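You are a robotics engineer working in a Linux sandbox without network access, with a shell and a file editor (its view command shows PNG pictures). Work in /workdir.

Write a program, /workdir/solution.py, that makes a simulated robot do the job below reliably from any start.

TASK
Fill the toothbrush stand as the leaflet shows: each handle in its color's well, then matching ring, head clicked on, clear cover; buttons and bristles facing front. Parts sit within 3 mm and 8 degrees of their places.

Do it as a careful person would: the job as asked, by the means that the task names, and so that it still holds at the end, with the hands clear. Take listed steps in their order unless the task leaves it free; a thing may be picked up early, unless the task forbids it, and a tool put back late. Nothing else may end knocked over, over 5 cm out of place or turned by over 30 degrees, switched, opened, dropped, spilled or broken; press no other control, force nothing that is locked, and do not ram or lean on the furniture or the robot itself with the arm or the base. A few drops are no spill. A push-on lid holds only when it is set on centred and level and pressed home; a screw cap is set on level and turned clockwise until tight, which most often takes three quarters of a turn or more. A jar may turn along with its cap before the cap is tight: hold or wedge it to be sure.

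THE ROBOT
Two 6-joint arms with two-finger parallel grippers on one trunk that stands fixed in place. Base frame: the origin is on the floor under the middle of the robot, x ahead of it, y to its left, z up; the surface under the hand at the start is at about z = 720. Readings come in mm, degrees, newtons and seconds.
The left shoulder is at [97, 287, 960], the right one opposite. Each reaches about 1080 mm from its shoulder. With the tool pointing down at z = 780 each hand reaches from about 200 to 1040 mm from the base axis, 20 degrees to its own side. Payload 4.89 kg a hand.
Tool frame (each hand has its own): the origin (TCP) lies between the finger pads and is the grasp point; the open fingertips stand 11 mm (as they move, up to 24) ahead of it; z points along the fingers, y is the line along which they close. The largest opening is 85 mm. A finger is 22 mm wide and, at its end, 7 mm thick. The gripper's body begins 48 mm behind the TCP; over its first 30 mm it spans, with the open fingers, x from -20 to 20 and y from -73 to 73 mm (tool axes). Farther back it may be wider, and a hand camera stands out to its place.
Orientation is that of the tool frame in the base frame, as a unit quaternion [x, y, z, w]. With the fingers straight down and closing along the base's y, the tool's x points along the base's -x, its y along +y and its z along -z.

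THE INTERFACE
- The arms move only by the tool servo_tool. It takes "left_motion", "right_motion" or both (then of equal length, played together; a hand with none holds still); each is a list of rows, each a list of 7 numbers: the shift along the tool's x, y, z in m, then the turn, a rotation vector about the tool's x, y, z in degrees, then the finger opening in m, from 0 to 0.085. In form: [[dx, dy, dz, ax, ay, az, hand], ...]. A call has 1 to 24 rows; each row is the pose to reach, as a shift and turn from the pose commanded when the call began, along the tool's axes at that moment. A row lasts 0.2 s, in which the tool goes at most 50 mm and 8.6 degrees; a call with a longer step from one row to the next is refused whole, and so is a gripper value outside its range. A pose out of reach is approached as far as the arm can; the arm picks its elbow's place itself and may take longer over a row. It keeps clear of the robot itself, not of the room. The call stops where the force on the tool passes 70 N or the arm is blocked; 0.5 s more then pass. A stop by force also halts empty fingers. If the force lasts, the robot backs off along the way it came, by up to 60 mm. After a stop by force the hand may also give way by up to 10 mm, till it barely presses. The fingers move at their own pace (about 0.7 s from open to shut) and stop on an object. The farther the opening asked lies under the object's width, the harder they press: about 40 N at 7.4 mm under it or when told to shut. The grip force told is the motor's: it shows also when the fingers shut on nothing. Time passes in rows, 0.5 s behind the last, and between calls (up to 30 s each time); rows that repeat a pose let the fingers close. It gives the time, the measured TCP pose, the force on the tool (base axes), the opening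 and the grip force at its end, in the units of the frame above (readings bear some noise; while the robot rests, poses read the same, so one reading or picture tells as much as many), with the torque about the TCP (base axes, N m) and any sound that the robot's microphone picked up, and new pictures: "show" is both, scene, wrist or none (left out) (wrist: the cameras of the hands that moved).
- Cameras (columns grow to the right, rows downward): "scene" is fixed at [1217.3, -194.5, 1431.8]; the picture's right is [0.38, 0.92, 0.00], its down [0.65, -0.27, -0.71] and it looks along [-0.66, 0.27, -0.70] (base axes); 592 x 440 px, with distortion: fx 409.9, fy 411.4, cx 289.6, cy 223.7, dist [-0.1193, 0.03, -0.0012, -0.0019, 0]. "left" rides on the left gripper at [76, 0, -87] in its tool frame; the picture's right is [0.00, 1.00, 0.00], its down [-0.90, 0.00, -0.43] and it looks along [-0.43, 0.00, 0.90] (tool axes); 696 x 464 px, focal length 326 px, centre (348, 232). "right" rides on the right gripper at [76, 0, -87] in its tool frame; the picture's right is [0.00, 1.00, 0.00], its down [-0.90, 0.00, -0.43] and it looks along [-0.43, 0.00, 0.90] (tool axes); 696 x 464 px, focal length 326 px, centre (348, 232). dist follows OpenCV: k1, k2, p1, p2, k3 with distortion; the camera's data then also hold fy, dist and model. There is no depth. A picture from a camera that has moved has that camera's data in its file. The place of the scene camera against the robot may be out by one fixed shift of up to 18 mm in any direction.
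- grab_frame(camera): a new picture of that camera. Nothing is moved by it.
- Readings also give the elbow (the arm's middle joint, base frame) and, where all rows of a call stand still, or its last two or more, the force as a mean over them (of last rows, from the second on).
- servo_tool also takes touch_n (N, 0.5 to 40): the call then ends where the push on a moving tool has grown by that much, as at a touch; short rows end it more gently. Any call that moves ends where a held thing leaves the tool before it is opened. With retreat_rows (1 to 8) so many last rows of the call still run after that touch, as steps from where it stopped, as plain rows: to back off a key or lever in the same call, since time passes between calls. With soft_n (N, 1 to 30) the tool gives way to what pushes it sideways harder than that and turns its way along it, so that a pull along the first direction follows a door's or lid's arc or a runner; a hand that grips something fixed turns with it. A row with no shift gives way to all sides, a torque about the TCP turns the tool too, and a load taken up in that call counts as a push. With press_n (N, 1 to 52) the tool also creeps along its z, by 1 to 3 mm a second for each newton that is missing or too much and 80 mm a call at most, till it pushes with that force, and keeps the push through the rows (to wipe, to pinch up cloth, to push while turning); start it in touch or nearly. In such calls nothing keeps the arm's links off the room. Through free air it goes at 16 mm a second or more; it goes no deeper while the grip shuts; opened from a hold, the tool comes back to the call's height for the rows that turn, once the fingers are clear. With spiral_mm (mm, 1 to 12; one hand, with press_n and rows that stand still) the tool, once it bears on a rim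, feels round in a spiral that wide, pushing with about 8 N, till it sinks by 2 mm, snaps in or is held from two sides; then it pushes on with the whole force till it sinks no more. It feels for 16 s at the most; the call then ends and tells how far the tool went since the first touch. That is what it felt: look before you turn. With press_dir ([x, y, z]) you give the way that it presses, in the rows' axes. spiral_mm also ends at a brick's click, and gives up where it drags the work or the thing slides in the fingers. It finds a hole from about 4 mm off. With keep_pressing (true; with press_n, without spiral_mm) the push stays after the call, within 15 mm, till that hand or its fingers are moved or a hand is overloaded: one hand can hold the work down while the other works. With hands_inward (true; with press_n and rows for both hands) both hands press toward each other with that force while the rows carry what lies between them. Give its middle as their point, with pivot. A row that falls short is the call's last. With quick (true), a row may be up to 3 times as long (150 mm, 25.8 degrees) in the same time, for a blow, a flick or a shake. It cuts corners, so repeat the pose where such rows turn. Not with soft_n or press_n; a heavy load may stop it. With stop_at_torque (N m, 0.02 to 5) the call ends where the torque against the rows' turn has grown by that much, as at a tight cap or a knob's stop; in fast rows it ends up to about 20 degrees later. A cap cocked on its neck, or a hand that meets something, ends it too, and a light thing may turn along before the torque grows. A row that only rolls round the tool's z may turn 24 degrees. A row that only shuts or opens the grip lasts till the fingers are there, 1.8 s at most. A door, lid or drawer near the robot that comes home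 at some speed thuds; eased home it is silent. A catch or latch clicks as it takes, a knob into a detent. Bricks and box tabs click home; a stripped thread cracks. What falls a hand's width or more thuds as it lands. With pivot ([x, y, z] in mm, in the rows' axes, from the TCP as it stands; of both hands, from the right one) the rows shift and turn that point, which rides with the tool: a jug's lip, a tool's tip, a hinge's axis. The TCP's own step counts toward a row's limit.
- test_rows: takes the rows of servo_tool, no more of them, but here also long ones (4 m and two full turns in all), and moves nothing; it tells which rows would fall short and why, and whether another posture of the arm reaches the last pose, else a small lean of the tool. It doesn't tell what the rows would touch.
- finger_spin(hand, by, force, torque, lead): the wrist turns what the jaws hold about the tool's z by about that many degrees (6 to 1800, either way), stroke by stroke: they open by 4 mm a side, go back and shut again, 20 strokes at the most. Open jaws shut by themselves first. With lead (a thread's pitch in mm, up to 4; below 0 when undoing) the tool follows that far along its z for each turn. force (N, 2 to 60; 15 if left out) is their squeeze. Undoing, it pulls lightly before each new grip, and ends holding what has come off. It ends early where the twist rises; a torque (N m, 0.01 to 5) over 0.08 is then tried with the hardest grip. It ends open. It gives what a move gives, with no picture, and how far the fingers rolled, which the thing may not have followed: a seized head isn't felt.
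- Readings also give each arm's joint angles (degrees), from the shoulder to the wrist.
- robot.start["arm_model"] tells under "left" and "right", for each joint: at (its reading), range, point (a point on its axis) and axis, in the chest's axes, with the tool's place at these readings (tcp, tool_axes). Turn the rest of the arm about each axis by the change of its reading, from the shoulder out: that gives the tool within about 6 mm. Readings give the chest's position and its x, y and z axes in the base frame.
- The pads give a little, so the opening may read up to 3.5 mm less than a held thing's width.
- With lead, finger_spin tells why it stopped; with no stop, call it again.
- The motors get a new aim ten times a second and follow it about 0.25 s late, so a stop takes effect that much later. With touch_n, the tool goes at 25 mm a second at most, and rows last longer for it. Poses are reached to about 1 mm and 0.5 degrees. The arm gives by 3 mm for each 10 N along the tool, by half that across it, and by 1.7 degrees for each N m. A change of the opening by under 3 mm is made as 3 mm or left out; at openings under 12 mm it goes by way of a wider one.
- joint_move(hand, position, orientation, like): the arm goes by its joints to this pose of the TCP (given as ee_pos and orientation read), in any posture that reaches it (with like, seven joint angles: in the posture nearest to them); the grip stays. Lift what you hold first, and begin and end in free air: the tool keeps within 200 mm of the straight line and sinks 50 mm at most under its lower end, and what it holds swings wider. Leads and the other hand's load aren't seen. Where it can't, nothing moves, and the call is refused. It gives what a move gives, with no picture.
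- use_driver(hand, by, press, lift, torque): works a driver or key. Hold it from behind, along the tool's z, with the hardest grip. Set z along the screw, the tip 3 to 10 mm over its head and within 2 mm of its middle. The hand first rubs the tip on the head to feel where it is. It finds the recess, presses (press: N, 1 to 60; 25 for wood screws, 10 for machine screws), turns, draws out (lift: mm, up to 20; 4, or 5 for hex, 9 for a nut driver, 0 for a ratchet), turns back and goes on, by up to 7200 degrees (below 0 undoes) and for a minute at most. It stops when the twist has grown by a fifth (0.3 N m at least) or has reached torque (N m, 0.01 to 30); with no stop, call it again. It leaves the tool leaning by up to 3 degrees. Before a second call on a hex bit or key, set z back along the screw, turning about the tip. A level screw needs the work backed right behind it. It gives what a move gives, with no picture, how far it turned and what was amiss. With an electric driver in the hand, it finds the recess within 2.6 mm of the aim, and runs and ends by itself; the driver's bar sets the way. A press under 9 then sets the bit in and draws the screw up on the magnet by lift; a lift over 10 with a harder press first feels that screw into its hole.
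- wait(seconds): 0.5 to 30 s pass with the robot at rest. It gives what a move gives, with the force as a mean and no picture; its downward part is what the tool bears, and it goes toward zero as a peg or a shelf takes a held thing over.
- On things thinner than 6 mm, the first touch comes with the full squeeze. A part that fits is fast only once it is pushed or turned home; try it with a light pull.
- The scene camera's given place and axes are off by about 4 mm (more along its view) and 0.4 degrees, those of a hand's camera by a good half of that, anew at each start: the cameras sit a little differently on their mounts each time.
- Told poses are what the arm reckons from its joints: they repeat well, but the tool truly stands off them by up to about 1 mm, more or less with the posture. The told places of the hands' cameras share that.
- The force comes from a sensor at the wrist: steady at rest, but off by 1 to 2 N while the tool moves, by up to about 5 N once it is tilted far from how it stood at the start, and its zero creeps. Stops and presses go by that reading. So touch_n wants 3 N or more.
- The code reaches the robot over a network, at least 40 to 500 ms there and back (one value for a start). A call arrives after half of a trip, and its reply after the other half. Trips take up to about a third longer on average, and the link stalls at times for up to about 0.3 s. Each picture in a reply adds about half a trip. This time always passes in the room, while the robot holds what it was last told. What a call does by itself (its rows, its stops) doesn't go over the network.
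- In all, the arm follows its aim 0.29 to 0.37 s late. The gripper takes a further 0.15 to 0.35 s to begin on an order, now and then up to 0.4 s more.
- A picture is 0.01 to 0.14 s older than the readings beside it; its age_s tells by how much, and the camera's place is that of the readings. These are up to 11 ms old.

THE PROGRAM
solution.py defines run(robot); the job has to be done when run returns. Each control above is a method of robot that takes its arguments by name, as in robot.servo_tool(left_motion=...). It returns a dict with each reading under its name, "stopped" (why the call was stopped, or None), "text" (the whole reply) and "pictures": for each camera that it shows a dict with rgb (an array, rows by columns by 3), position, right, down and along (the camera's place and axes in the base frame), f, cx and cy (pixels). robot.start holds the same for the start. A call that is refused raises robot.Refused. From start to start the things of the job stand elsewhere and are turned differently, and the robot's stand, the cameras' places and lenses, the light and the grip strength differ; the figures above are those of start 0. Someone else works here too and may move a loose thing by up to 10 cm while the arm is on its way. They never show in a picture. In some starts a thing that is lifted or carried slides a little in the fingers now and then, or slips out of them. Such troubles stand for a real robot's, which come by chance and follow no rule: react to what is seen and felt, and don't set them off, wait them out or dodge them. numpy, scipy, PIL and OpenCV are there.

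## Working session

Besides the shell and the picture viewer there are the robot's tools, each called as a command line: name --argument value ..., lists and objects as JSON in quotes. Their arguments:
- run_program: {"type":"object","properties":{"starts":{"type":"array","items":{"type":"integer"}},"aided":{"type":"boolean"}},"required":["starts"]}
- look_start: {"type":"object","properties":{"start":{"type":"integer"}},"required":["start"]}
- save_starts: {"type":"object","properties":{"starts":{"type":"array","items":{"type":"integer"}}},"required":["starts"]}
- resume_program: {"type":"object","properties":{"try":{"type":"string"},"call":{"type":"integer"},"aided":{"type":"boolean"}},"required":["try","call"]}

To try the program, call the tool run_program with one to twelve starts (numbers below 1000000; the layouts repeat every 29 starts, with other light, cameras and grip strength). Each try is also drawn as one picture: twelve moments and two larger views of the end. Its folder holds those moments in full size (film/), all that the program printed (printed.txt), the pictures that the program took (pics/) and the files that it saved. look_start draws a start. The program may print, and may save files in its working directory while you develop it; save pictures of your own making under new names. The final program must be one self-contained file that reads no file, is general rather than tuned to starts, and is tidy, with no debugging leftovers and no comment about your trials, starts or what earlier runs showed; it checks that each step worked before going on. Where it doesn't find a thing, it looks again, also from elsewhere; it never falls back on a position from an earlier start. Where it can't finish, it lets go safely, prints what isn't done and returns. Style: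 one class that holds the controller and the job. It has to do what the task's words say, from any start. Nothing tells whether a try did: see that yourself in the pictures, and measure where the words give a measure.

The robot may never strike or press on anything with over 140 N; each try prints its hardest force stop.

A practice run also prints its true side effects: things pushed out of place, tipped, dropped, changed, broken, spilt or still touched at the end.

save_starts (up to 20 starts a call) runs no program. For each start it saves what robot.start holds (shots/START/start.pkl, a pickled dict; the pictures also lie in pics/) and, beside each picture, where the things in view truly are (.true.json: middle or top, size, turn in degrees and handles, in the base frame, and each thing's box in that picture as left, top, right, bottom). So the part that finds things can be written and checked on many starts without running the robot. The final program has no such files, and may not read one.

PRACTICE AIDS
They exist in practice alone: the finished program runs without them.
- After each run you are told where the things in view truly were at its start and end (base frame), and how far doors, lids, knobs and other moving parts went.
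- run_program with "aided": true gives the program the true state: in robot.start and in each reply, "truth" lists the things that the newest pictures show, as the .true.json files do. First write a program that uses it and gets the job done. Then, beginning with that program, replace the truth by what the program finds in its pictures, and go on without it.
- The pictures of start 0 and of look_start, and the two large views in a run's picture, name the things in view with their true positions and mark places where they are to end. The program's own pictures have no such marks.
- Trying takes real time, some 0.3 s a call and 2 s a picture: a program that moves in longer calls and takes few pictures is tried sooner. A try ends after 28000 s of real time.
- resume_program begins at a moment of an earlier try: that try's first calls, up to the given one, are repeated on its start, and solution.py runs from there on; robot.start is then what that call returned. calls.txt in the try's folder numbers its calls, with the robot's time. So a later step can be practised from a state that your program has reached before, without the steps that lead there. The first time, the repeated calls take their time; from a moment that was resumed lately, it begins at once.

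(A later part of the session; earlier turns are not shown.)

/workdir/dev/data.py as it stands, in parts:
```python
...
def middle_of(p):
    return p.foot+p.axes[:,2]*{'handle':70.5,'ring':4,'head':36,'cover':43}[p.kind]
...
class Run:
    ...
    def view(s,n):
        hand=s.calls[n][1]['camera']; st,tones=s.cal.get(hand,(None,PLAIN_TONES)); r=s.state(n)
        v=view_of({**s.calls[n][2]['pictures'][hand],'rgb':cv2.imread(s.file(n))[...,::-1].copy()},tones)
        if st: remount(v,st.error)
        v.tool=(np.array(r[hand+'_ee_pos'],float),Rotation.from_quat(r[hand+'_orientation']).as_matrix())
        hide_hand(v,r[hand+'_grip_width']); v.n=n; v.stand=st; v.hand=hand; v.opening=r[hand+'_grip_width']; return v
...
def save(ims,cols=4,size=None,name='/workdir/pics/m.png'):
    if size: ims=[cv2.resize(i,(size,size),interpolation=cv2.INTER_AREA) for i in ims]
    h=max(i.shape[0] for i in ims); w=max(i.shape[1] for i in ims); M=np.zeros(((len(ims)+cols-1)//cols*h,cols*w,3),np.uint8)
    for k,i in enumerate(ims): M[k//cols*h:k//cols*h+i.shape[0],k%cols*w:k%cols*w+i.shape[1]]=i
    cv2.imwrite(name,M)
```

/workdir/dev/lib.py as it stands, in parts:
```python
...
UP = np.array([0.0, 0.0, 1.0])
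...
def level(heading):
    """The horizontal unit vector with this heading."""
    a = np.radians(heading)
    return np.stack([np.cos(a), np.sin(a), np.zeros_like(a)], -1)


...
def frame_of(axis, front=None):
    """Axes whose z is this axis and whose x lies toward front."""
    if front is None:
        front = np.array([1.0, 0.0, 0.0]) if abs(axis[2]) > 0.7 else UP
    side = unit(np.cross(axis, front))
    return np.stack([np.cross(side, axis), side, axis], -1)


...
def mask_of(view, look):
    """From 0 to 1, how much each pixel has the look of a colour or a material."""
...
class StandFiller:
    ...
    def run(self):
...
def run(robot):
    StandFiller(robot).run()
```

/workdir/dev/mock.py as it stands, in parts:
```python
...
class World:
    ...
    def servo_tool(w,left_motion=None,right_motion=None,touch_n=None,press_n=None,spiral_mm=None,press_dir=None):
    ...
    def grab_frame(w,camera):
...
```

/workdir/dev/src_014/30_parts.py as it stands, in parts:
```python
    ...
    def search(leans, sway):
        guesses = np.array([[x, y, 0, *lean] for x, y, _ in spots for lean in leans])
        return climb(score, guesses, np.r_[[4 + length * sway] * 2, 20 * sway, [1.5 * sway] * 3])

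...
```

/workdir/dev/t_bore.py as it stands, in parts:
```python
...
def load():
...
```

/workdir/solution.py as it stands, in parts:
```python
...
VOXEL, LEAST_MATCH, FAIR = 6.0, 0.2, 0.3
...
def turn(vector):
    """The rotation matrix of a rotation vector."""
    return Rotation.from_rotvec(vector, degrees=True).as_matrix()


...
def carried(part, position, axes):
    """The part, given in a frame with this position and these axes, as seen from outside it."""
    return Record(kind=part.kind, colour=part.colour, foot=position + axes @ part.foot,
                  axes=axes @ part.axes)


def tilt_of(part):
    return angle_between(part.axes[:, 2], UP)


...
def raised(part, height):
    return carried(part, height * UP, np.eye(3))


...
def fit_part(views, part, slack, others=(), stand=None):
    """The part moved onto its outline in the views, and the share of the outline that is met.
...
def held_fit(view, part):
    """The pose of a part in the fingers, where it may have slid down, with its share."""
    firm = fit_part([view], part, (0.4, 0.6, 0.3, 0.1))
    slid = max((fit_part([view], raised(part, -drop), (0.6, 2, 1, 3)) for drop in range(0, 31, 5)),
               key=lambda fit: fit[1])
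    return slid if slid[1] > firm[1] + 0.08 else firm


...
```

```bash
cd /workdir; python dev/sm.py 024 | cut -c1-260; grep -h "!" runs/024_start299/log.txt | grep -v "touch" | cut -c1-170 | head -20
```

```text
== 024_start151
SURVEY
63 handle pink: (ha-30/-30) Pl5 h-0 (ha-1/-1)
95 handle blue: (ha40/40) Pl13 h-1 (ha0/0)
125 handle yellow: (ha62/60) Pl22 h-0 (ha-2/-2)
151 handle green: (ha-55/-55) Pl11 h-0 (ha-0/0)
177 ring pink: Pl13 h0 (ha-0/-1)
209 ring blue: Pl0 h0 (ha0/0)
244 ring yellow: Pl0 GRIP-F Pl4 h1 (ha-1/-2)
281 ring green: Pr60 Pr32 h0 (ha0/0)
327 head pink: (he29/25) Pr5 h12 click2/13.2 (he7/8) (ha-4/-5) (he8/4)
386 head blue: (he-41/-40) Pr9 h13 click1/12.4 (he1/0)
427 head yellow: (he11/10) Pr42 h12 click1/12.4 (he0/0)
466 head green: (he54/55) Pr18 h13 click0/12.4 (he1/1)
509 cover pink: Pr67 h-0
536 cover blue: Pr0 h-0
566 cover yellow: Pr0 h0
592 cover green: Pr12 h-0
== 024_start299
SURVEY
67 handle pink: (ha-30/-30) Pr15 h-0 (ha-0/0)
99 handle blue: (ha39/40) Pr11 h28 h28 h28 PUT-F h1 ASIDE (ha32/-59) (ha31/-59) Pr156>rest h2 (ha148/149) Pr15 h1 (ha0/0)
285 handle yellow: (ha61/60) Pl53 (ha64/60) Pl23 h-0 (ha-5/-5) (ha0/0)
341 handle green: (ha-55/-55) Pl11 h-0 (ha0/0)
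374 ring pink: Pl0 h0 (ha-1/0)
408 ring blue: Pl23 h0 (ha0/0)
444 ring yellow: Pl1 h0 (ha0/0)
475 ring green: Pl0 h0 (ha0/0)
505 head pink: (he30/30) Pl14 h12 click1/12.5 (he-1/0)
544 head blue: (he-44/-43) Pl10 h12 click0/12.5 (he1/1)
584 head yellow: (he10/10) Pl45 h13 click0/12.5 (he-1/0)
624 head green: (he54/55) Pl21 h9 click-2/12.5 (he1/1)
657 cover pink: Pl9 h0
689 cover blue: Pl0 h-1
712 cover yellow: Pl0 h-1
738 cover green: Pr35 Pr5 h1
== 024_start509
SURVEY
65 handle pink: (ha-30/-30) Pr15 h-0 (ha-1/0)
95 handle blue: (ha39/40) Pr11 h1 (ha1/1)
125 handle yellow: (ha60/60) Pl62 (ha63/60) Pl22 h-1 (ha-2/-2)
162 handle green: (ha-54/-55) Pl11 h-1 (ha1/0)
193 ring pink: Pl0 h0 (ha0/0)
227 ring blue: Pl24 h0 (ha1/1)
264 ring yellow: Pl0 h0 (ha-2/-2)
300 ring green: Pl0 h0 (ha0/0)
334 head pink: (he26/25) Pl13 h11 click0/12.7 (he3/3)
364 head blue: (he-41/-40) Pl10 h11 click0/12.4 (he1/0)
397 head yellow: (he10/10) Pl35 h12 click0/12.4 (he1/1)
437 head green: (he54/55) Pl21 h11 click-0/12.4 (he1/1)
474 cover pink: Pl0 h-1
505 cover blue: Pl0 h-1
532 cover yellow: Pr30 Pr0 h0
566 cover green: Pr12 h-0
== 024_start926
SURVEY
66 handle pink: (ha-30/-30) Pl5 h-0 (ha-1/-1)
99 handle blue: (ha39/40) Pl13 h-0 (ha1/1)
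126 handle yellow: (ha61/60) Pl22 h-0 (ha-2/-1)
156 handle green: (ha-54/-55) Pl11 h-1 (ha-2/-2)
187 ring pink: Pl0 h-0 (ha-0/-1)
222 ring blue: Pl24 h0 (ha2/1)
257 ring yellow: Pl0 h0 (ha-1/-1)
289 ring green: Pl5 h1 (ha-2/-2)
324 head pink: (he26/25) Pl8 h12 click-0/12.2 (he-1/0)
362 head blue: (he-40/-40) Pl10 h12 click0/12.2 (he-1/0)
401 head yellow: (he11/10) Pl43 h12 click0/12.2 (he-1/0)
441 head green: (he54/55) Pl20 h11 click-0/12.2 (he-0/-1)
480 cover pink: Pl3 h-1
512 cover blue: Pl0 h-1
538 cover yellow: Pl76>rest h-2 Pl78 GRIP-F Pl82 h-2
597 cover green: Pr42 Pr12 h-0
  23     ! stopped in row 11 (left hand): the force on the tool changed by as much as was asked; the commanded pose now lies on the row's line, as far along as the tool g
  48     ! stopped in row 12 (right hand): the force on the tool changed by as much as was asked; the commanded pose now lies on the row's line, as far along as the tool 
 123       ! stopped in row 4 (right hand): the force on the tool changed by as much as was asked; the commanded pose now lies on the row's line, as far along as the tool
 125       ! stopped in row 5 (right hand): the force on the tool changed by as much as was asked; the commanded pose now lies on the row's line, as far along as the tool
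 127       ! stopped in row 5 (right hand): the force on the tool changed by as much as was asked; the commanded pose now lies on the row's line, as far along as the tool
 129       ! stopped in row 5 (right hand): the force on the tool changed by as much as was asked; the commanded pose now lies on the row's line, as far along as the tool
 131       ! stopped in row 5 (right hand): the force on the tool changed by as much as was asked; the commanded pose now lies on the row's line, as far along as the tool
 133       ! stopped in row 5 (right hand): the force on the tool changed by as much as was asked; the commanded pose now lies on the row's line, as far along as the tool
 135       ! stopped in row 5 (right hand): the force on the tool changed by as much as was asked; the commanded pose now lies on the row's line, as far along as the tool
 137       ! stopped in row 5 (right hand): the force on the tool changed by as much as was asked; the commanded pose now lies on the row's line, as far along as the tool
 139       ! stopped in row 6 (right hand): the force on the tool changed by as much as was asked; the commanded pose now lies on the row's line, as far along as the tool
 141       ! stopped in row 6 (right hand): the force on the tool changed by as much as was asked; the commanded pose now lies on the row's line, as far along as the tool
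 143       ! stopped in row 7 (right hand): the force on the tool changed by as much as was asked; the commanded pose now lies on the row's line, as far along as the tool
 145       ! stopped in row 5 (right hand): the force on the tool changed by as much as was asked; the commanded pose now lies on the row's line, as far along as the tool
 147       ! stopped in row 6 (right hand): the force on the tool changed by as much as was asked; the commanded pose now lies on the row's line, as far along as the tool
 156       ! stopped in row 4 (right hand): the force on the tool changed by as much as was asked; the commanded pose now lies on the row's line, as far along as the tool
 158       ! stopped in row 5 (right hand): the force on the tool changed by as much as was asked; the commanded pose now lies on the row's line, as far along as the tool
 160       ! stopped in row 5 (right hand): the force on the tool changed by as much as was asked; the commanded pose now lies on the row's line, as far along as the tool
 162       ! stopped in row 5 (right hand): the force on the tool changed by as much as was asked; the commanded pose now lies on the row's line, as far along as the tool
 164       ! stopped in row 5 (right hand): the force on the tool changed by as much as was asked; the commanded pose now lies on the row's line, as far along as the tool
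```

```bash
cd /workdir; cat lg.sh; W=170 ./lg.sh 024_start151 327 386 | grep -v "^ *[0-9]* *!" | cut -c1-175; echo; W=170 ./lg.sh 024_start299 99 262 | grep -v "^ *[0-9]* *!" | cut -c1-175
```

```text
#!/bin/bash
# lg.sh run from to : short log
awk -v a=${2:-0} -v b=${3:-99999} '{n=($1 ~ /^[0-9]+$/)?$1+0:n} (n>=a && n<=b)' runs/$1*/log.txt | sed -E 's/stopped in row ([0-9]+) \([a-z]+ hand\): the force on the tool changed.*got/touch r\1/; s/stopped in row.*held thing left.*measured one/LEFT/; s/ \[[0-9.]+s\]$//; s/ +/ /g; s/\.0([],]| T)/\1/g; s/ \(\) -> (None)?/ /; s/\(\(v[0-9]+( v[0-9]+)*\)\) -> //; s/TRUE \[[^]]*\] //; s/ nominal <[^>]*>//; s/ None at/ at/; s/trueTrue //; s/ goal .*//; s/ at \[[^]]*\]//' | grep -v -E 'set_fingers|park|put True|take True|fill ->|fit_stand|touch r' | cut -c1-${W:-130}
 327 best_fit (<green handle 772.5,111.8,808.0 y0.3 T0.2@136> 0.60) y0 T0 d[-0.5 -1.2 -1. ] 
 327 face_front 
 327 > fill (head pink) t=699
 331 best_fit (< head 589.3,12.4,768.3 y28.7 T0.0@146> 0.88) y25 T0 d[-0.7 -0.6 0.3] 
 331 plan_for <plan right c5 pos[ 0. 0. 31.07] tilt0 cam22 to pink>
 335 fit_part (< head 590,11.9,768.3 y28.6 T0.0@145> 0.93) y25 T0 d[ 0. -1.1 0.3]
 346 fit_part (<pink handle 586.6,112,808.0 y-0.3 T0.4@86> 0.77) y-1 T0 d[-0.4 -1. -1. ]
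 346 aim  y8 T0 d[0.8 0.7 0.7]
 352 lower  h=12.4 F[-0.2 0.2 -0.5] grip 13.2 42.3
 359 click  h=1.5 F[0.6 0.9 4.4] grip 13.2 42.9
 365 best_fit (< head 586.6,111.9,898.1 y7.4 T0.1@133> 0.87) y8 T0 d[-0.4 -1.1 1.1] 
 368 fit_part (< head 586.2,112,896.3 y7.4 T0.1@132> 0.92) y8 T0 d[-0.8 -1. -0.7]
 382 best_fit (<pink handle 586.4,111.4,808.0 y-4.4 T0.4@111> 0.56) y-5 T0 d[ 0.4 -1.6 -1. ] 
 386 best_fit (< head 586.8,112.4,896.4 y8.1 T1.2@27> 0.73) y4 T1 d[-0.2 0.4 -0.6] 
 386 face_front 
 386 > fill (head blue) t=805

 99 best_fit (<pink handle 585.7,62.3,807.8 y-0.3 T0.5@73> 0.61) y0 T0 d[-1.3 0.3 -1.2] 
 99 face_front 
 99 > fill (handle blue) t=233
 103 best_fit (<blue handle 479.2,68.5,801.5 y39.4 T0.0@178> 0.64) y40 T0 d[-0.8 0.5 -1.5] 
 103 plan_for <plan right c11 pos[ 0. 0. 101.45] tilt0 cam-45 to blue>
 106 fit_part (<blue handle 479,67.3,801.5 y39.4 T0.0@-178> 0.74) y40 T0 d[-1. -0.7 -1.5]
 117 held_fit (<blue handle 647.6,64.6,860.7 y0.3 T3.7@-161> 0.50) y1 T1 d[-0.4 -0.4 -0.3]
 117 aim  y1 T1 d[-0.2 -1. -0.8]
 147 lower  h=27.8 F[0.4 0.3 1. ] grip 26.7 39.2
 150 held_fit (<blue handle 647.6,63.5,861.5 y2.2 T1.3@-13> 0.61) y0 T8 d[-0.4 1.5 0.5]
 150 aim  y0 T8 d[ 0.3 1. -0.5]
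 180 lower  h=28.1 F[0.9 1. 1.5] grip 26.7 39.2
 183 held_fit (<blue handle 647.5,63.1,861.1 y-0.7 T2.5@46> 0.61) y-2 T13 d[-0.5 2.1 0.1]
 183 aim  y-2 T13 d[-0.2 2.5 -0.1]
 213 lower  h=27.7 F[0.6 1.2 0.4] grip 26.7 39.1
 214 put False
 216 held_fit (<blue handle 542.2,-85.9,838.6 y-17.2 T3.8@32> 0.56) y-17 T16 d[ 0.2 2.1 -0.4]
 216 aim  y-17 T16 d[ 0.8 2.2 -0.9]
 221 lower  h=1.4 F[0.6 1. 0.9] grip 26.7 38.8
 223 set_aside True
 227 best_fit (<blue handle 593.7,-59,745.2 y31.7 T91.0@31> 0.84) y-59 T90 d[-0.3 1. -0.8] 
 231 best_fit (<blue handle 594.5,-59.2,744.9 y31.2 T90.5@31> 0.80) y-59 T90 d[ 0.5 0.8 -1.1] 
 231 plan_for <plan right c156 pos[ 17.21 -12.52 108.5 ] tilt52 cam144 trueFalse to <blue handle 543.6,-86.6,801.4 y150 T0.0@0>>
 236 fit_part (<blue handle 593.5,-58.4,744.9 y31.2 T90.5@31> 0.54) y-59 T90 d[-0.5 1.6 -1.1]
 248 held_fit (<blue handle 542,-85.4,838.8 y149.7 T0.5@-64> 0.85) y149 T1 d[-2. 0.6 0.8]
 248 aim  y149 T1 d[-0.4 -0.2 0.2]
 254 lower  h=1.7 F[-1.5 -1.3 0.7] grip 26.4 38.5
 260 best_fit (<blue handle 543.7,-86.8,801.9 y148.5 T0.0@69> 0.70) y149 T0 d[-2.3 1.2 -1.1] 
 260 plan_for <plan right c15 pos[ 0. 0. 101.45] tilt0 cam45 to blue>
```

```bash
cd /workdir/dev; cat > t_a.py <<'EOF'
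from data import *
r=Run('024_start151')
for n in range(335,361):
    name,k,rep=r.calls[n]
    if name=='servo_tool': print(n,rep['t'],rep['right_ee_pos'],rep['right_grip_width'],rep['right_finger_force'],rep['right_contact_force'],rep['right_ft_torque'],rep.get('heard'))
ims=[]
for n in (335,346):
    v=r.view(n); ims.append(cv2.resize(np.uint8(v.rgb[150:464,190:504,::-1]),(420,420),interpolation=cv2.INTER_CUBIC))
r=Run('024_start299')
for n in (117,150,183):
    v=r.view(n); ims.append(cv2.resize(np.uint8(v.rgb[150:464,190:504,::-1]),(420,420),interpolation=cv2.INTER_CUBIC))
save(ims,3)
EOF
python t_a.py
```

```text
336 723.5 [590.5, 12.1, 768.5] 28.1 0.0 [0.1, 0.4, 1.3] [-0.07, 0.0, -0.02] None
337 724.8 [590.5, 12.1, 768.6] 28.1 0.0 [0.2, 0.5, 1.3] [-0.09, 0.02, -0.02] None
338 726.1 [589.4, 12.0, 767.8] 28.1 0.1 [0.1, 0.8, 1.2] [-0.12, 0.0, -0.01] None
339 727.4 [589.4, 12.1, 768.8] 28.1 0.1 [0.1, 0.7, 0.7] [-0.09, 0.01, 0.01] None
340 728.7 [591.0, 11.4, 768.1] 28.1 0.1 [0.1, 0.8, 0.9] [-0.13, 0.02, 0.01] None
341 730.0 [589.8, 12.2, 763.7] 28.1 0.1 [-0.3, 0.0, 1.4] [0.0, -0.03, 0.01] None
342 731.7 [589.9, 12.5, 763.8] 13.2 42.8 [0.3, 1.4, 1.7] [0.0, -0.02, -0.01] None
343 733.4 [589.8, 12.6, 783.5] 13.2 42.7 [0.1, 0.5, 0.0] [-0.08, 0.0, 0.0] None
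344 735.1 [589.5, 12.2, 848.7] 13.2 42.4 [-0.5, 0.4, 0.1] [-0.07, -0.06, -0.02] None
345 737.8 [587.6, 113.1, 935.2] 13.2 43.0 [-0.7, 0.3, 1.2] [-0.06, -0.09, 0.0] None
347 740.1 [585.2, 112.6, 915.5] 13.2 42.9 [0.2, 0.4, 1.1] [-0.06, 0.04, 0.0] None
348 741.4 [587.5, 112.8, 915.3] 13.2 42.8 [0.1, 0.3, 1.3] [-0.05, 0.03, -0.01] None
349 742.7 [586.3, 112.6, 916.4] 13.2 42.4 [0.2, 0.8, 1.0] [-0.13, 0.03, -0.01] None
350 744.0 [586.4, 112.7, 915.3] 13.2 42.0 [-0.2, 0.6, 1.7] [-0.11, -0.03, 0.0] None
351 745.3 [586.3, 112.9, 916.7] 13.2 42.4 [0.1, 0.6, 0.9] [-0.09, 0.04, -0.01] None
352 747.1 [587.1, 112.8, 904.2] 13.2 42.3 [-0.2, 0.2, -0.5] [-0.04, -0.03, -0.02] None
353 748.4 [585.7, 112.7, 900.8] 13.2 43.2 [0.7, 0.3, 0.1] [-0.06, 0.11, 0.0] None
354 749.7 [586.2, 112.6, 899.3] 13.2 42.5 [0.5, 0.3, 2.1] [-0.04, 0.07, -0.01] None
355 751.1 [586.7, 113.0, 898.8] 13.2 43.0 [-0.2, 0.5, 8.2] [-0.07, -0.04, -0.02] None
356 752.3 [587.1, 113.5, 898.0] 13.2 43.0 [-0.4, 0.0, 11.5] [-0.06, 0.0, -0.02] None
357 753.6 [587.4, 113.5, 897.2] 13.2 42.9 [-0.7, 0.0, 15.4] [-0.11, -0.02, -0.01] None
358 755.0 [587.0, 113.4, 893.3] 13.2 43.0 [-0.3, 0.1, 13.9] [-0.12, 0.0, -0.02] snap
359 756.2 [586.4, 112.9, 893.3] 13.2 42.9 [0.6, 0.9, 4.4] [-0.05, -0.01, -0.01] None
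360 757.9 [586.4, 113.0, 891.2] 20.8 0.1 [-0.2, 0.5, 1.5] [-0.1, -0.02, -0.01] None
```

View /workdir/pics/m.png

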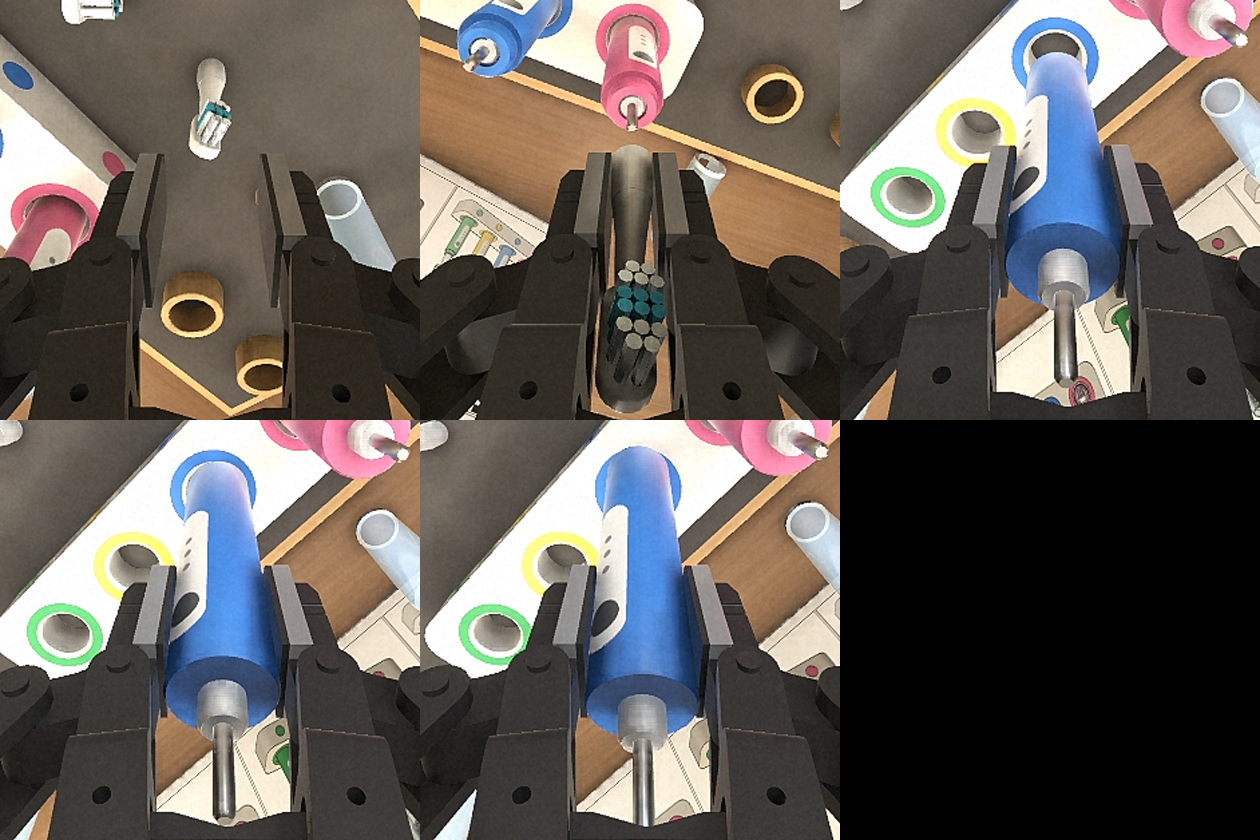

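```bash
cd /workdir
python - <<'EOF'
import glob,re,collections
W=collections.defaultdict(list)
print('held fits that differ from truth or nominal:')
n=0
for f in sorted(glob.glob('runs/01[5-9]*/log.txt')+glob.glob('runs/02*/log.txt')):
    L=open(f).read().split('\n'); run=f.split('/')[1]
    for i,l in enumerate(L):
        m=re.search(r'aim .*nominal < head .*TRUE \[.*?\] y(-?\d+) T(\d+)',l)
        if m:
            g=re.search(r'nominal < head \S+ y(-?[\d.]+)',l); nxt=next((x for x in L[i:i+40] if ' lower ' in x),''); w=re.search(r'grip ([\d.]+) ([\d.]+)',nxt)
            if w and int(m[2])<20: W[run].append(f"{w[1]}/{w[2][:2]}:{(int(m[1])-float(g[1])+180)%360-180:.0f}")
        m=re.search(r'held_fit .*\(<(\w*) (handle|cover) \S+ y\S+ T([\d.]+)@\S+> ([\d.]+)\) TRUE \[.*?\] y\S+ T(\d+) d\[(.*?)\]',l)
        if m:
            n+=1; d=[float(x) for x in m[6].split()]; a=re.search(r'd\[(.*?)\]',next(x for x in L[i:] if ' aim ' in x)); dn=[float(x) for x in a[1].split()]
            if abs(float(m[3])-int(m[5]))>1.6 and int(m[5])<60 or abs(dn[2])>3 or 3<int(m[5])<60: print(run[:3],run[9:],l.split()[0],m[1],m[2],'T',m[3],'true',m[5],'s',m[4],'d',d,'nom',dn)
print(n)
for k,v in W.items(): print(k[:3],k[9:],' '.join(v))
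EOF
```

```text
held fits that differ from truth or nominal:
017 11 191 yellow handle T 3.5 true 0 s 0.82 d [-0.2, -1.3, -3.7] nom [-0.4, -0.1, -1.0]
017 14 580  cover T 3.3 true 0 s 0.90 d [-0.5, 0.3, -2.6] nom [-1.4, 0.3, -1.7]
018 11 837  cover T 1.0 true 179 s 0.71 d [-0.1, 1.9, -11.6] nom [0.2, 0.4, -5.8]
018 11 870  cover T 0.5 true 179 s 0.72 d [-0.9, 1.7, -12.0] nom [-0.9, 1.6, -12.2]
018 11 903  cover T 0.2 true 180 s 0.71 d [-0.1, 2.6, -11.7] nom [0.2, 2.4, -12.0]
018 11 936  cover T 1.9 true 180 s 0.80 d [-3.8, 2.1, -16.5] nom [-2.3, 1.8, -11.8]
018 11 962  cover T 89.9 true 90 s 0.98 d [-0.8, -0.3, -2.8] nom [-0.7, -0.1, -3.5]
018 11 990  cover T 0.3 true 1 s 0.98 d [0.7, 0.8, -3.3] nom [-0.3, -0.0, -3.8]
018 11 1020  cover T 1.9 true 0 s 0.96 d [0.6, -0.1, -1.9] nom [-0.2, 0.3, -1.8]
018 20 864  cover T 4.3 true 0 s 0.66 d [0.7, -0.8, -1.7] nom [-0.4, -1.6, -1.2]
018 20 916  cover T 0.1 true 0 s 0.81 d [-0.7, 1.5, -1.6] nom [-0.6, 0.1, -3.1]
018 21 733  cover T 1.8 true 0 s 0.84 d [0.8, 1.1, -0.6] nom [0.0, 0.9, -0.2]
020 53 766  cover T 0.4 true 1 s 0.98 d [0.5, -0.1, -2.2] nom [0.3, 0.6, -3.4]
020 53 805  cover T 2.9 true 1 s 0.89 d [0.6, 3.5, -0.0] nom [-0.2, 0.5, -0.4]
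020 53 835  cover T 1.9 true 0 s 0.87 d [0.1, 0.1, -2.4] nom [0.7, 0.3, -1.4]
020 58 259 green handle T 0.1 true 2 s 0.80 d [1.3, 0.4, -2.2] nom [1.1, 0.5, 2.3]
024 299 117 blue handle T 3.7 true 1 s 0.50 d [-0.4, -0.4, -0.3] nom [-0.2, -1.0, -0.8]
024 299 150 blue handle T 1.3 true 8 s 0.61 d [-0.4, 1.5, 0.5] nom [0.3, 1.0, -0.5]
024 299 183 blue handle T 2.5 true 13 s 0.61 d [-0.5, 2.1, 0.1] nom [-0.2, 2.5, -0.1]
024 299 216 blue handle T 3.8 true 16 s 0.56 d [0.2, 2.1, -0.4] nom [0.8, 2.2, -0.9]
024 299 764  cover T 3.6 true 0 s 0.67 d [-0.6, 0.9, -0.7] nom [-1.3, -0.3, -1.2]
024 509 583  cover T 2.2 true 0 s 0.95 d [1.5, -0.9, -0.7] nom [0.8, -0.2, 0.4]
152
```

```bash
cd /workdir; python - <<'EOF'
import glob,re,collections
for f in sorted(glob.glob('runs/01[6-9]*/log.txt')+glob.glob('runs/02*/log.txt')):
    L=open(f).read().split('\n'); run=f.split('/')[1]; o=[]
    for i,l in enumerate(L):
        m=re.search(r'aim .*nominal < head \S+ y(\S+) .*TRUE \[.*?\] y(\S+) T([\d.]+)',l)
        if m:
            nxt=next((x for x in L[i:i+40] if ' lower ' in x),''); w=re.search(r'grip ([\d.]+) ([\d.]+)',nxt)
            if w and float(m[3])<20: o.append(f"{w[1]}/{w[2][:2]}:{(float(m[2])-float(m[1])+180)%360-180:.0f}")
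    print(run[:3],run[9:],' '.join(o))
EOF
cd dev; cat > t_held.py <<'EOF'
from data import *
def cases():
  out=[]
  for f in sorted(glob.glob('/workdir/runs/01[6-9]*/log.txt')+glob.glob('/workdir/runs/02*/log.txt')):
    L=open(f).read().split('\n'); name=f.split('/')[3]; r=None
    for i,l in enumerate(L):
        m=re.search(r'aim .*nominal <(\w*) (handle|cover) (\S+) y(\S+) T([\d.]+)@(\S+)> TRUE \[(.*?)\] y\S+ T([\d.]+)',l)
        if not m: continue
        r=r or Run(name); n=int(l.split()[0]); v=r.view(n); tilt=float(m[5])
        if tilt>60 or float(m[8])>60: continue
        a=level(float(m[6]))*np.sin(np.radians(tilt))+UP*np.cos(np.radians(tilt))
        p=Record(kind=m[2],colour=m[1] or None,foot=np.array(m[3].split(','),float)-a*{'handle':70.5,'cover':43}[m[2]],axes=frame_of(a,level(float(m[4])-90)))
        mask_of(v,p.colour or 'cover'); v.tint=v.light=v.whiteness=None; v.rgb=np.float16(v.rgb)
        out.append((name,n,v,p,np.array(m[7].split(),float),float(m[8])))
  return out
if __name__=='__main__':
    C=cases(); pickle.dump(C,open('/tmp/held.pkl','wb')); print(len(C))
EOF
python t_held.py
```

```text
016 10 13.6/41:3 13.1/40:-2 12.9/40:3 12.9/40:-4
016 11 12.4/43:2 12.4/44:2 12.4/43:2 12.4/44:2 12.4/43:0 12.4/43:-0 12.4/43:0 12.4/43:0 12.4/43:-2 12.4/43:-3 12.4/44:-3 12.4/44:-2 12.7/44:1 12.7/43:1 12.7/43:1 12.7/44:1 12.7/44:29 12.7/43:29 12.7/43:29 12.7/43:29 12.1/43:-9 12.1/43:-9 12.1/44:-9 12.1/44:-9 12.1/43:-1 12.1/43:-0 12.1/43:1 12.1/44:1 13.6/43:0 13.6/44:0 13.6/43:0 13.6/43:0 12.7/43:-27 12.7/44:-27 12.7/43:-26 12.7/44:-26 12.1/43:0 12.1/43:1 12.1/44:1 12.1/43:2 11.2/43:-8 11.2/43:-9 11.2/44:-9 11.2/43:-9 13.6/43:1
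016 25 13.6/37:4 13.2/36:-2 12.8/36:6
016 3 13.7/37:-1 12.7/37:-6 12.7/37:2 12.5/37:-7
017 11 12.4/43:-1 12.4/44:-1 12.4/44:-0 12.7/43:-2
017 14 12.5/44:0 12.5/45:0 12.5/44:0 12.5/45:1
017 25 12.4/37:0 12.8/36:-3 12.4/37:1 12.8/36:-5
017 5 12.4/43:1 12.4/43:0 12.8/43:3 12.4/43:-0
018 11 12.4/43:-1 12.7/43:-1 12.4/44:-1 12.4/43:-0 12.4/43:-1
018 18 12.8/40:-1 12.4/40:-0 12.4/40:-1 13.6/40:-0 12.4/40:0
018 20 12.5/47:-0 12.5/47:0 12.5/48:-0 12.5/47:8 12.5/47:-1
018 21 12.9/43:-1 12.6/44:0 12.6/44:1 12.6/43:1
020 36 12.3/35:1 12.3/35:-0 12.8/35:0 12.8/35:1 12.8/35:-2
020 53 12.5/36:0 12.5/37:0 13.2/36:-2 12.5/37:0
020 58 12.2/37:1 12.9/38:-2 13.3/37:2 12.2/37:1 12.2/37:0
020 62 12.3/42:1 12.3/42:0 12.7/42:5 12.3/41:-0
024 151 13.2/42:8 12.4/42:0 12.4/42:-0 12.4/43:1
024 299 12.5/38:-0 12.9/38:1 12.5/38:0 12.5/39:0
024 509 12.7/39:3 12.4/38:-0 12.4/39:0 12.4/38:1
024 926 12.2/35:-0 12.2/35:-0 12.2/35:-0 12.2/35:-1Traceback (most recent call last):
  File "/workdir/dev/t_held.py", line 17, in <module>
    C=cases(); pickle.dump(C,open('/tmp/held.pkl','wb')); print(len(C))
  File "/workdir/dev/t_held.py", line 14, in cases
    out.append((name,n,v,p,np.array(m[7].split(),float),float(m[8])))
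                           ~~~~~~~~^^^^^^^^^^^^^^^^^^^^
ValueError: could not convert string to float: '587.0,'
```

```bash
cd /workdir; sed -i "s/np.array(m\[7\].split(),float)/np.array(m[7].replace(',',' ').split(),float)/" dev/t_held.py; (cd dev; python t_held.py); python - <<'EOF'
import glob,re
for f in sorted(glob.glob('runs/01[7-9]*/log.txt')+glob.glob('runs/02*/log.txt')):
    L=open(f).read().split('\n'); run=f.split('/')[1]
    for i,l in enumerate(L):
        m=re.search(r'aim .*nominal < head \S+ y(\S+) .*TRUE \[.*?\] y(\S+) T([\d.]+)',l)
        if m and float(m[3])<20:
            nxt=next((x for x in L[i:i+40] if ' lower ' in x),''); w=re.search(r'grip ([\d.]+) ([\d.]+)',nxt); e=(float(m[2])-float(m[1])+180)%360-180
            plan=next(x for x in L[i::-1] if 'plan_for' in x); p=re.search(r'pos\[(.*?)\] tilt(\d+) cam(\S+) true(\w+) to (\S+)',plan)
            fit=next(x for x in L[i::-1] if 'fit_part' in x and '< head' in x); q=re.search(r' y(\S+) T(\S+)@.*TRUE \[.*?\] y(\S+) T\S+ d\[(.*?)\]',fit)
            sf=next(x for x in L[i::-1] if 'set_fingers' in x); g=re.search(r'F\[(.*?)\] grip (\S+)',sf)
            if w and (float(w[1])>12.65 or abs(e)>2.5 or p[3] in('22','-22','-23','23')): print(run[:3],run[9:],l.split()[0],'w',g[2],w[1],'err %.0f'%e,'pre %.1f'%(float(q[3])-float(q[1])),'T',q[2],'pos',' '.join(p[1].split()),'tilt',p[2],'cam',p[3],p[4][0],p[5][:4],'F',' '.join(g[1].split()))
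EOF
```

```text
221
017 11 445 w 12.7 12.4 err -1 pre -1.9 T 0.0 pos 0. 0. 31.07 tilt 0 cam 22 T pink F -0.6 -1. 0.2
017 11 486 w 12.4 12.4 err -1 pre 0.7 T 0.0 pos -2.3 0.95 30.9 tilt 8 cam -23 T blue F -2.8 2. -1.
017 11 525 w 12.4 12.4 err -0 pre -1.3 T 0.0 pos 0. 0. 31.07 tilt 0 cam 22 T yell F -1. -0.5 -0.7
017 11 562 w 12.7 12.7 err -2 pre 1.3 T 0.0 pos 2.3 0.95 30.9 tilt 8 cam 22 T gree F -0.2 0.2 -0.9
017 14 356 w 12.5 12.5 err 0 pre -0.2 T 0.0 pos 0. 0. 31.07 tilt 0 cam 22 T pink F -0.3 -0.5 0.2
017 14 391 w 12.5 12.5 err 0 pre 0.8 T 0.0 pos -2.3 0.95 30.9 tilt 8 cam -23 T blue F 0.3 -0.9 0.3
017 14 428 w 12.5 12.5 err 0 pre -0.3 T 0.0 pos 0. 0. 31.07 tilt 0 cam 22 T yell F -0.1 -0.2 0.6
017 14 463 w 12.5 12.5 err 1 pre 1.0 T 0.0 pos -5.54 2.3 31.07 tilt 0 cam -23 T gree F 2. 1.7 0.7
017 25 366 w 12.8 12.8 err -3 pre 0.7 T 0.0 pos -2.3 0.95 30.9 tilt 8 cam -23 T blue F 0.3 -0.2 0.6
017 25 406 w 12.4 12.4 err 1 pre -0.6 T 0.0 pos 0. 0. 31.07 tilt 0 cam 22 T yell F 0.4 1.1 0.6
017 25 445 w 12.8 12.8 err -5 pre 0.3 T 0.0 pos -5.54 2.3 31.07 tilt 0 cam -23 T gree F 0.3 0.6 0.4
017 5 466 w 12.4 12.4 err 1 pre -2.4 T 0.0 pos 0. 0. 31.07 tilt 0 cam 22 T pink F 1.3 2.2 0.1
017 5 506 w 12.4 12.4 err 0 pre 0.9 T 0.0 pos -2.3 0.95 30.9 tilt 8 cam -23 T blue F -0.3 0. 0.8
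017 5 546 w 12.8 12.8 err 3 pre -1.2 T 0.0 pos 0. 0. 31.07 tilt 0 cam 22 T yell F 0.2 0.6 -0.4
017 5 581 w 12.4 12.4 err -0 pre 1.1 T 0.0 pos 2.3 0.95 30.9 tilt 8 cam 22 T gree F -0.1 2.5 0.2
018 11 485 w 12.7 12.4 err -1 pre -1.4 T 0.0 pos 0. 0. 31.07 tilt 0 cam 22 T pink F -0.9 0.1 -0.5
018 11 560 w 13.3 12.7 err -1 pre -111.9 T 91.5 pos -1.78 20.48 28.07 tilt 45 cam -85 F < F 0.4 -0.7 -0.6
018 11 587 w 12.4 12.4 err -1 pre 1.8 T 0.0 pos 2.3 0.95 30.9 tilt 8 cam 22 T blue F -0.9 -0.4 -0.6
018 11 626 w 12.4 12.4 err -0 pre -1.1 T 0.0 pos 0. 0. 31.07 tilt 0 cam 22 T yell F -1. -0.3 -0.8
018 11 666 w 12.4 12.4 err -1 pre 1.2 T 0.0 pos 2.3 0.95 30.9 tilt 8 cam 22 T gree F -0.6 0.3 -0.1
018 18 484 w 12.8 12.8 err -1 pre -2.3 T 0.0 pos 0. 0. 31.07 tilt 0 cam 22 T pink F 0.1 -0.5 0.
018 18 561 w 12.4 12.4 err -0 pre -2.2 T 0.0 pos 0. 0. 31.07 tilt 0 cam 22 T blue F 2.6 1. -0.1
018 18 601 w 12.4 12.4 err -1 pre 1.2 T 0.0 pos -2.3 0.95 30.9 tilt 8 cam -23 T yell F 2.9 2.3 0.6
018 18 664 w 13.6 13.6 err -0 pre -14.0 T 89.0 pos 16.73 -0.07 28.98 tilt 30 cam -0 F < F 0. -1.3 -1.8
018 18 690 w 12.4 12.4 err 0 pre -0.5 T 0.0 pos 2.3 0.95 30.9 tilt 8 cam 22 T gree F 0.4 0. -0.3
018 20 437 w 12.5 12.5 err -0 pre 0.2 T 0.0 pos 0. 0. 31.07 tilt 0 cam 22 T pink F -1.1 -0.6 0.4
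018 20 519 w 12.5 12.5 err 0 pre -0.7 T 0.0 pos 0. 0. 31.07 tilt 0 cam 22 T blue F -0.8 0.3 -0.1
018 20 561 w 12.5 12.5 err -0 pre -0.1 T 0.0 pos -5.54 2.3 31.07 tilt 0 cam -23 T yell F -0.6 -0.3 0.2
018 20 662 w 12.5 12.5 err 8 pre -9.9 T 45.5 pos 1.85 21.87 25.28 tilt 52 cam 85 F < F 0.3 -0.3 1.
018 20 690 w 12.5 12.5 err -1 pre -0.1 T 0.0 pos -2.3 0.95 30.9 tilt 8 cam -23 T gree F -0.9 -0.2 1.4
018 21 435 w 12.9 12.9 err -1 pre -2.0 T 0.0 pos 0. 0. 31.07 tilt 0 cam 22 T pink F 0.1 -0.5 1.4
018 21 515 w 12.6 12.6 err 0 pre 0.5 T 0.0 pos 4.56 1.89 30.42 tilt 15 cam 22 T blue F -0.3 -0.7 1.
018 21 551 w 12.6 12.6 err 1 pre -1.8 T 0.0 pos 0. 0. 31.07 tilt 0 cam 22 T yell F -2. -1.5 0.6
018 21 593 w 12.6 12.6 err 1 pre 0.5 T 0.0 pos 2.3 0.95 30.9 tilt 8 cam 22 T gree F 0.2 -0.4 1.7
020 36 482 w 12.3 12.3 err 1 pre -1.0 T 0.0 pos 0. 0. 31.07 tilt 0 cam 22 T pink F 0.3 0.3 -0.6
020 36 522 w 12.3 12.3 err -0 pre 0.3 T 0.0 pos -2.3 0.95 30.9 tilt 8 cam -23 T blue F 0.6 -2.8 0.1
020 36 635 w 12.8 12.8 err 0 pre -21.3 T 89.1 pos 20.55 -0.12 28.07 tilt 45 cam -0 F < F 2.4 0. -1.2
020 36 653 w 12.8 12.8 err 1 pre 1.8 T 0.0 pos 2.3 0.95 30.9 tilt 8 cam 22 T yell F 1.1 -0.8 -0.7
020 36 699 w 12.8 12.8 err -2 pre 0.8 T 0.0 pos -5.54 2.3 31.07 tilt 0 cam -23 T gree F -1.6 -1.3 0.1
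020 53 541 w 12.5 12.5 err 0 pre -0.8 T 0.0 pos -2.3 -0.95 30.9 tilt 8 cam 22 T pink F 0.6 -0.2 -0.3
020 53 580 w 12.5 12.5 err 0 pre 0.7 T 0.0 pos -2.3 0.95 30.9 tilt 8 cam -23 T blue F -0.2 0.2 -0.3
020 53 654 w 13.2 13.2 err -2 pre 0.5 T 0.0 pos -5.54 2.3 35.07 tilt 0 cam 158 T yell F 0.2 -0.4 -0.6
020 58 527 w 12.2 12.2 err 1 pre -0.1 T 0.0 pos 0. 0. 31.07 tilt 0 cam 22 T pink F -0.5 -0.3 0.5
020 58 564 w 12.9 12.9 err -2 pre 1.2 T 0.2 pos -2.3 0.95 30.9 tilt 8 cam -23 T blue F -0.3 -2.2 0.7
020 58 653 w 13.3 13.3 err 2 pre -111.6 T 91.8 pos -1.83 20.47 28.07 tilt 45 cam -85 F < F 1.6 -0.8 0.
020 58 676 w 12.2 12.2 err 1 pre 1.5 T 0.0 pos -2.3 0.95 30.9 tilt 8 cam -23 T yell F 0.1 0.2 0.9
020 58 711 w 12.2 12.2 err 0 pre 0.3 T 0.0 pos 4.56 1.89 30.42 tilt 15 cam 22 T gree F -0.4 0.6 0.5
020 62 609 w 12.3 12.3 err 1 pre -2.4 T 0.0 pos 0. 0. 31.07 tilt 0 cam 22 T pink F 0. -1.7 0.9
020 62 646 w 12.3 12.3 err 0 pre 1.0 T 0.0 pos -2.3 0.95 30.9 tilt 8 cam -23 T blue F 0.5 -0.2 0.9
020 62 741 w 12.7 12.7 err 5 pre -111.9 T 91.3 pos -2.99 20.33 28.07 tilt 45 cam -82 F < F 0.8 1.5 -0.4
020 62 767 w 12.3 12.3 err -0 pre 0.6 T 0.0 pos -2.3 0.95 30.9 tilt 8 cam -23 T yell F 0.3 0. 1.1
024 151 346 w 13.2 13.2 err 8 pre -3.6 T 0.0 pos 0. 0. 31.07 tilt 0 cam 22 T pink F 0.3 1.4 1.7
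024 151 404 w 12.4 12.4 err 0 pre 0.8 T 0.0 pos -2.3 0.95 30.9 tilt 8 cam -23 T blue F -1.1 -0.2 0.8
024 151 445 w 12.4 12.4 err -0 pre -0.9 T 0.0 pos 0. 0. 31.07 tilt 0 cam 22 T yell F 1.5 1.6 1.5
024 151 484 w 12.4 12.4 err 1 pre 1.1 T 0.0 pos 4.56 1.89 30.42 tilt 15 cam 22 T gree F -0.3 0.2 1.2
024 299 563 w 12.9 12.9 err 1 pre 0.7 T 0.0 pos -2.3 0.95 30.9 tilt 8 cam -23 T blue F 0.5 -1.4 0.7
024 299 602 w 12.5 12.5 err 0 pre -0.2 T 0.0 pos 0. 0. 31.07 tilt 0 cam 22 T yell F 0.2 -0.7 1.
024 509 348 w 12.7 12.7 err 3 pre -1.1 T 0.0 pos -2.3 -0.95 30.9 tilt 8 cam 22 T pink F 1.3 0.8 -0.3
024 509 378 w 12.4 12.4 err -0 pre 1.0 T 0.0 pos -2.3 0.95 30.9 tilt 8 cam -23 T blue F -1.3 2.5 -0.6
024 509 415 w 12.4 12.4 err 0 pre -0.4 T 0.0 pos 0. 0. 31.07 tilt 0 cam 22 T yell F 1.5 -0.8 0.2
024 926 342 w 12.2 12.2 err -0 pre -0.5 T 0.0 pos 0. 0. 31.07 tilt 0 cam 22 T pink F -0.8 -1.2 -0.3
024 926 380 w 12.2 12.2 err -0 pre 0.0 T 0.0 pos -2.3 0.95 30.9 tilt 8 cam -23 T blue F -2.1 1.8 0.6
024 926 419 w 12.2 12.2 err -0 pre -1.0 T 0.0 pos 0. 0. 31.07 tilt 0 cam 22 T yell F -0.2 0.2 -0.7
```

```bash
cd /workdir; cat > dev/tail_squeeze.py <<'EOF'


def run(robot):
    def fingers(w):
        r = robot.servo_tool(right_motion=[[0, 0, 0, 0, 0, 0, w / 1000]] * 2)
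        return r["right_grip_width"]

    def yaw():
        t = [t for t in robot.grab_frame(camera="right")["truth"] if "head" in t["name"]]
        t = min(t, key=lambda t: abs(t["centre"][0] - 590))
        return t["yaw"], t["tilt"]
    out = [(robot.start["right_grip_width"], yaw())]
    for k in range(16):
        fingers(18 if k < 10 else 28.7)
        out.append((fingers(0), yaw()))
    print(out)
EOF
cat > solution.py < dev/tail_squeeze.py
cd dev; cat > t_held2.py <<'EOF'
from data import *
def held_new(view, part, loosened):
    firm = fit_part([view], part, (0.4, 0.6, 0.3, 0.1))
    grip, axes = view.tool
    leans = [turn(angle * axes[:, 1]) for angle in (range(-18, 19, 3) if loosened else (0,))]
    poses = [raised(carried(part, grip - lean @ grip, lean), -drop) for lean in leans for drop in range(0, 31, 5)]
    slid = max((fit_part([view], pose, (0.6, 2, 1 if loosened else LEAN, 3)) for pose in poses), key=lambda fit: fit[1])
    return slid if slid[1] > firm[1] + 0.08 else firm
LEAN=0.1
stat={k:[] for k in ('old','new','wide')}
for name,n,v,p,c,T in pickle.load(open('/tmp/held.pkl','rb')):
    v.rgb=np.float32(v.rgb); res={'old':held_fit(v,p),'new':held_new(v,p,False)}
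    if T>3 or n%4==0 or abs(tilt_of(res['old'][0])-T)>2: res['wide']=held_new(v,p,True)
    txt=''
    for k,(q,s) in res.items():
        q=q if s>FAIR else p
        e=abs(tilt_of(q)-T); txt+=f' | {k} T{tilt_of(q):.1f} s{s:.2f} dz{middle_of(q)[2]-c[2]:.1f}'
        if T<=3: stat[k].append((e,abs(middle_of(q)[2]-c[2])))
    if T>3 or any(abs(tilt_of(q)-T)>2 for q,s in res.values()): print(name[:3],name[9:],n,p.kind,'true',T,txt,flush=True)
for k,s in stat.items(): s=np.array(s); print(k,len(s),np.percentile(s[:,0],[50,95,100]),np.percentile(s[:,1],[50,95,100]))
EOF
OMP_NUM_THREADS=1 nohup python t_held2.py > /tmp/h2.txt 2>&1 &
```

```text
(no output)
```

resume_program --try "024_start151" --call 342 --aided true

```text
start 151: the program ran to its end; ended at 795 s after 49 calls; force stops 0; side effects: tb head0 is still touched; picture: runs/025_start151/film.png
truly, at the start (base frame, mm): pink sonic handle middle [880.0, 118.0, 803.0], turned -30.0 degrees; pink name ring middle [512.0, -100.0, 724.0], turned -107.0 degrees; brush cover middle [491.0, 232.0, 733.0], turned -2.0 degrees; blue sonic handle middle [480.0, 118.0, 803.0], turned 40.0 degrees; blue name ring middle [861.0, -15.0, 736.0], turned -31.0 degrees; brush cover middle [487.0, 6.0, 775.0], turned -158.0 degrees; yellow sonic handle middle [955.0, 118.0, 803.0], turned 60.0 degrees; yellow name ring middle [412.0, -67.0, 736.0], turned 27.0 degrees; brush cover middle [598.0, -83.0, 775.0], turned -45.0 degrees; green sonic handle middle [405.0, 118.0, 803.0], turned -55.0 degrees; green name ring middle [874.0, -94.0, 731.0], turned 65.0 degrees; brush cover middle [948.0, -49.0, 775.0], turned 102.0 degrees; sonic brush head middle [590.0, 13.0, 768.0], turned 25.0 degrees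; sonic brush head middle [650.0, 13.0, 768.0], turned -40.0 degrees; sonic brush head middle [710.0, 12.0, 768.0], turned 10.0 degrees; sonic brush head middle [770.0, 13.0, 768.0], turned 55.0 degrees
truly, at the end (base frame, mm): pink sonic handle middle [587.0, 113.0, 809.0], turned -1.0 degrees; pink name ring middle [587.0, 113.0, 857.0], turned -17.0 degrees; brush cover middle [491.0, 232.0, 733.0], turned -2.0 degrees; blue sonic handle middle [649.0, 112.0, 809.0], turned 0.0 degrees; blue name ring middle [649.0, 113.0, 857.0], turned -30.0 degrees; brush cover middle [487.0, 6.0, 775.0], turned -158.0 degrees; yellow sonic handle middle [711.0, 113.0, 809.0], turned -2.0 degrees; yellow name ring middle [711.0, 114.0, 857.0], turned 93.0 degrees; brush cover middle [598.0, -83.0, 775.0], turned -45.0 degrees; green sonic handle middle [773.0, 113.0, 809.0], turned 0.0 degrees; green name ring middle [773.0, 112.0, 857.0], turned -165.0 degrees; brush cover middle [948.0, -49.0, 775.0], turned 102.0 degrees; sonic brush head middle [590.0, 12.0, 768.0], turned 35.0 degrees; sonic brush head middle [650.0, 13.0, 768.0], turned -40.0 degrees; sonic brush head middle [710.0, 12.0, 768.0], turned 10.0 degrees; sonic brush head middle [770.0, 13.0, 768.0], turned 55.0 degrees
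[(13.2, (37.0, 0)), (13.2, (37.0, 0)), (13.2, (36.0, 0)), (13.2, (36.0, 0)), (13.2, (36.0, 0)), (13.2, (36.0, 0)), (13.2, (36.0, 0)), (13.2, (36.0, 0)), (13.2, (36.0, 0)), (13.2, (36.0, 0)), (13.2, (36.0, 0)), (13.2, (36.0, 0)), (13.2, (36.0, 0)), (13.2, (35.0, 0)), (13.2, (35.0, 0)), (13.2, (35.0, 0)), (12.8, (35.0, 0))]
```

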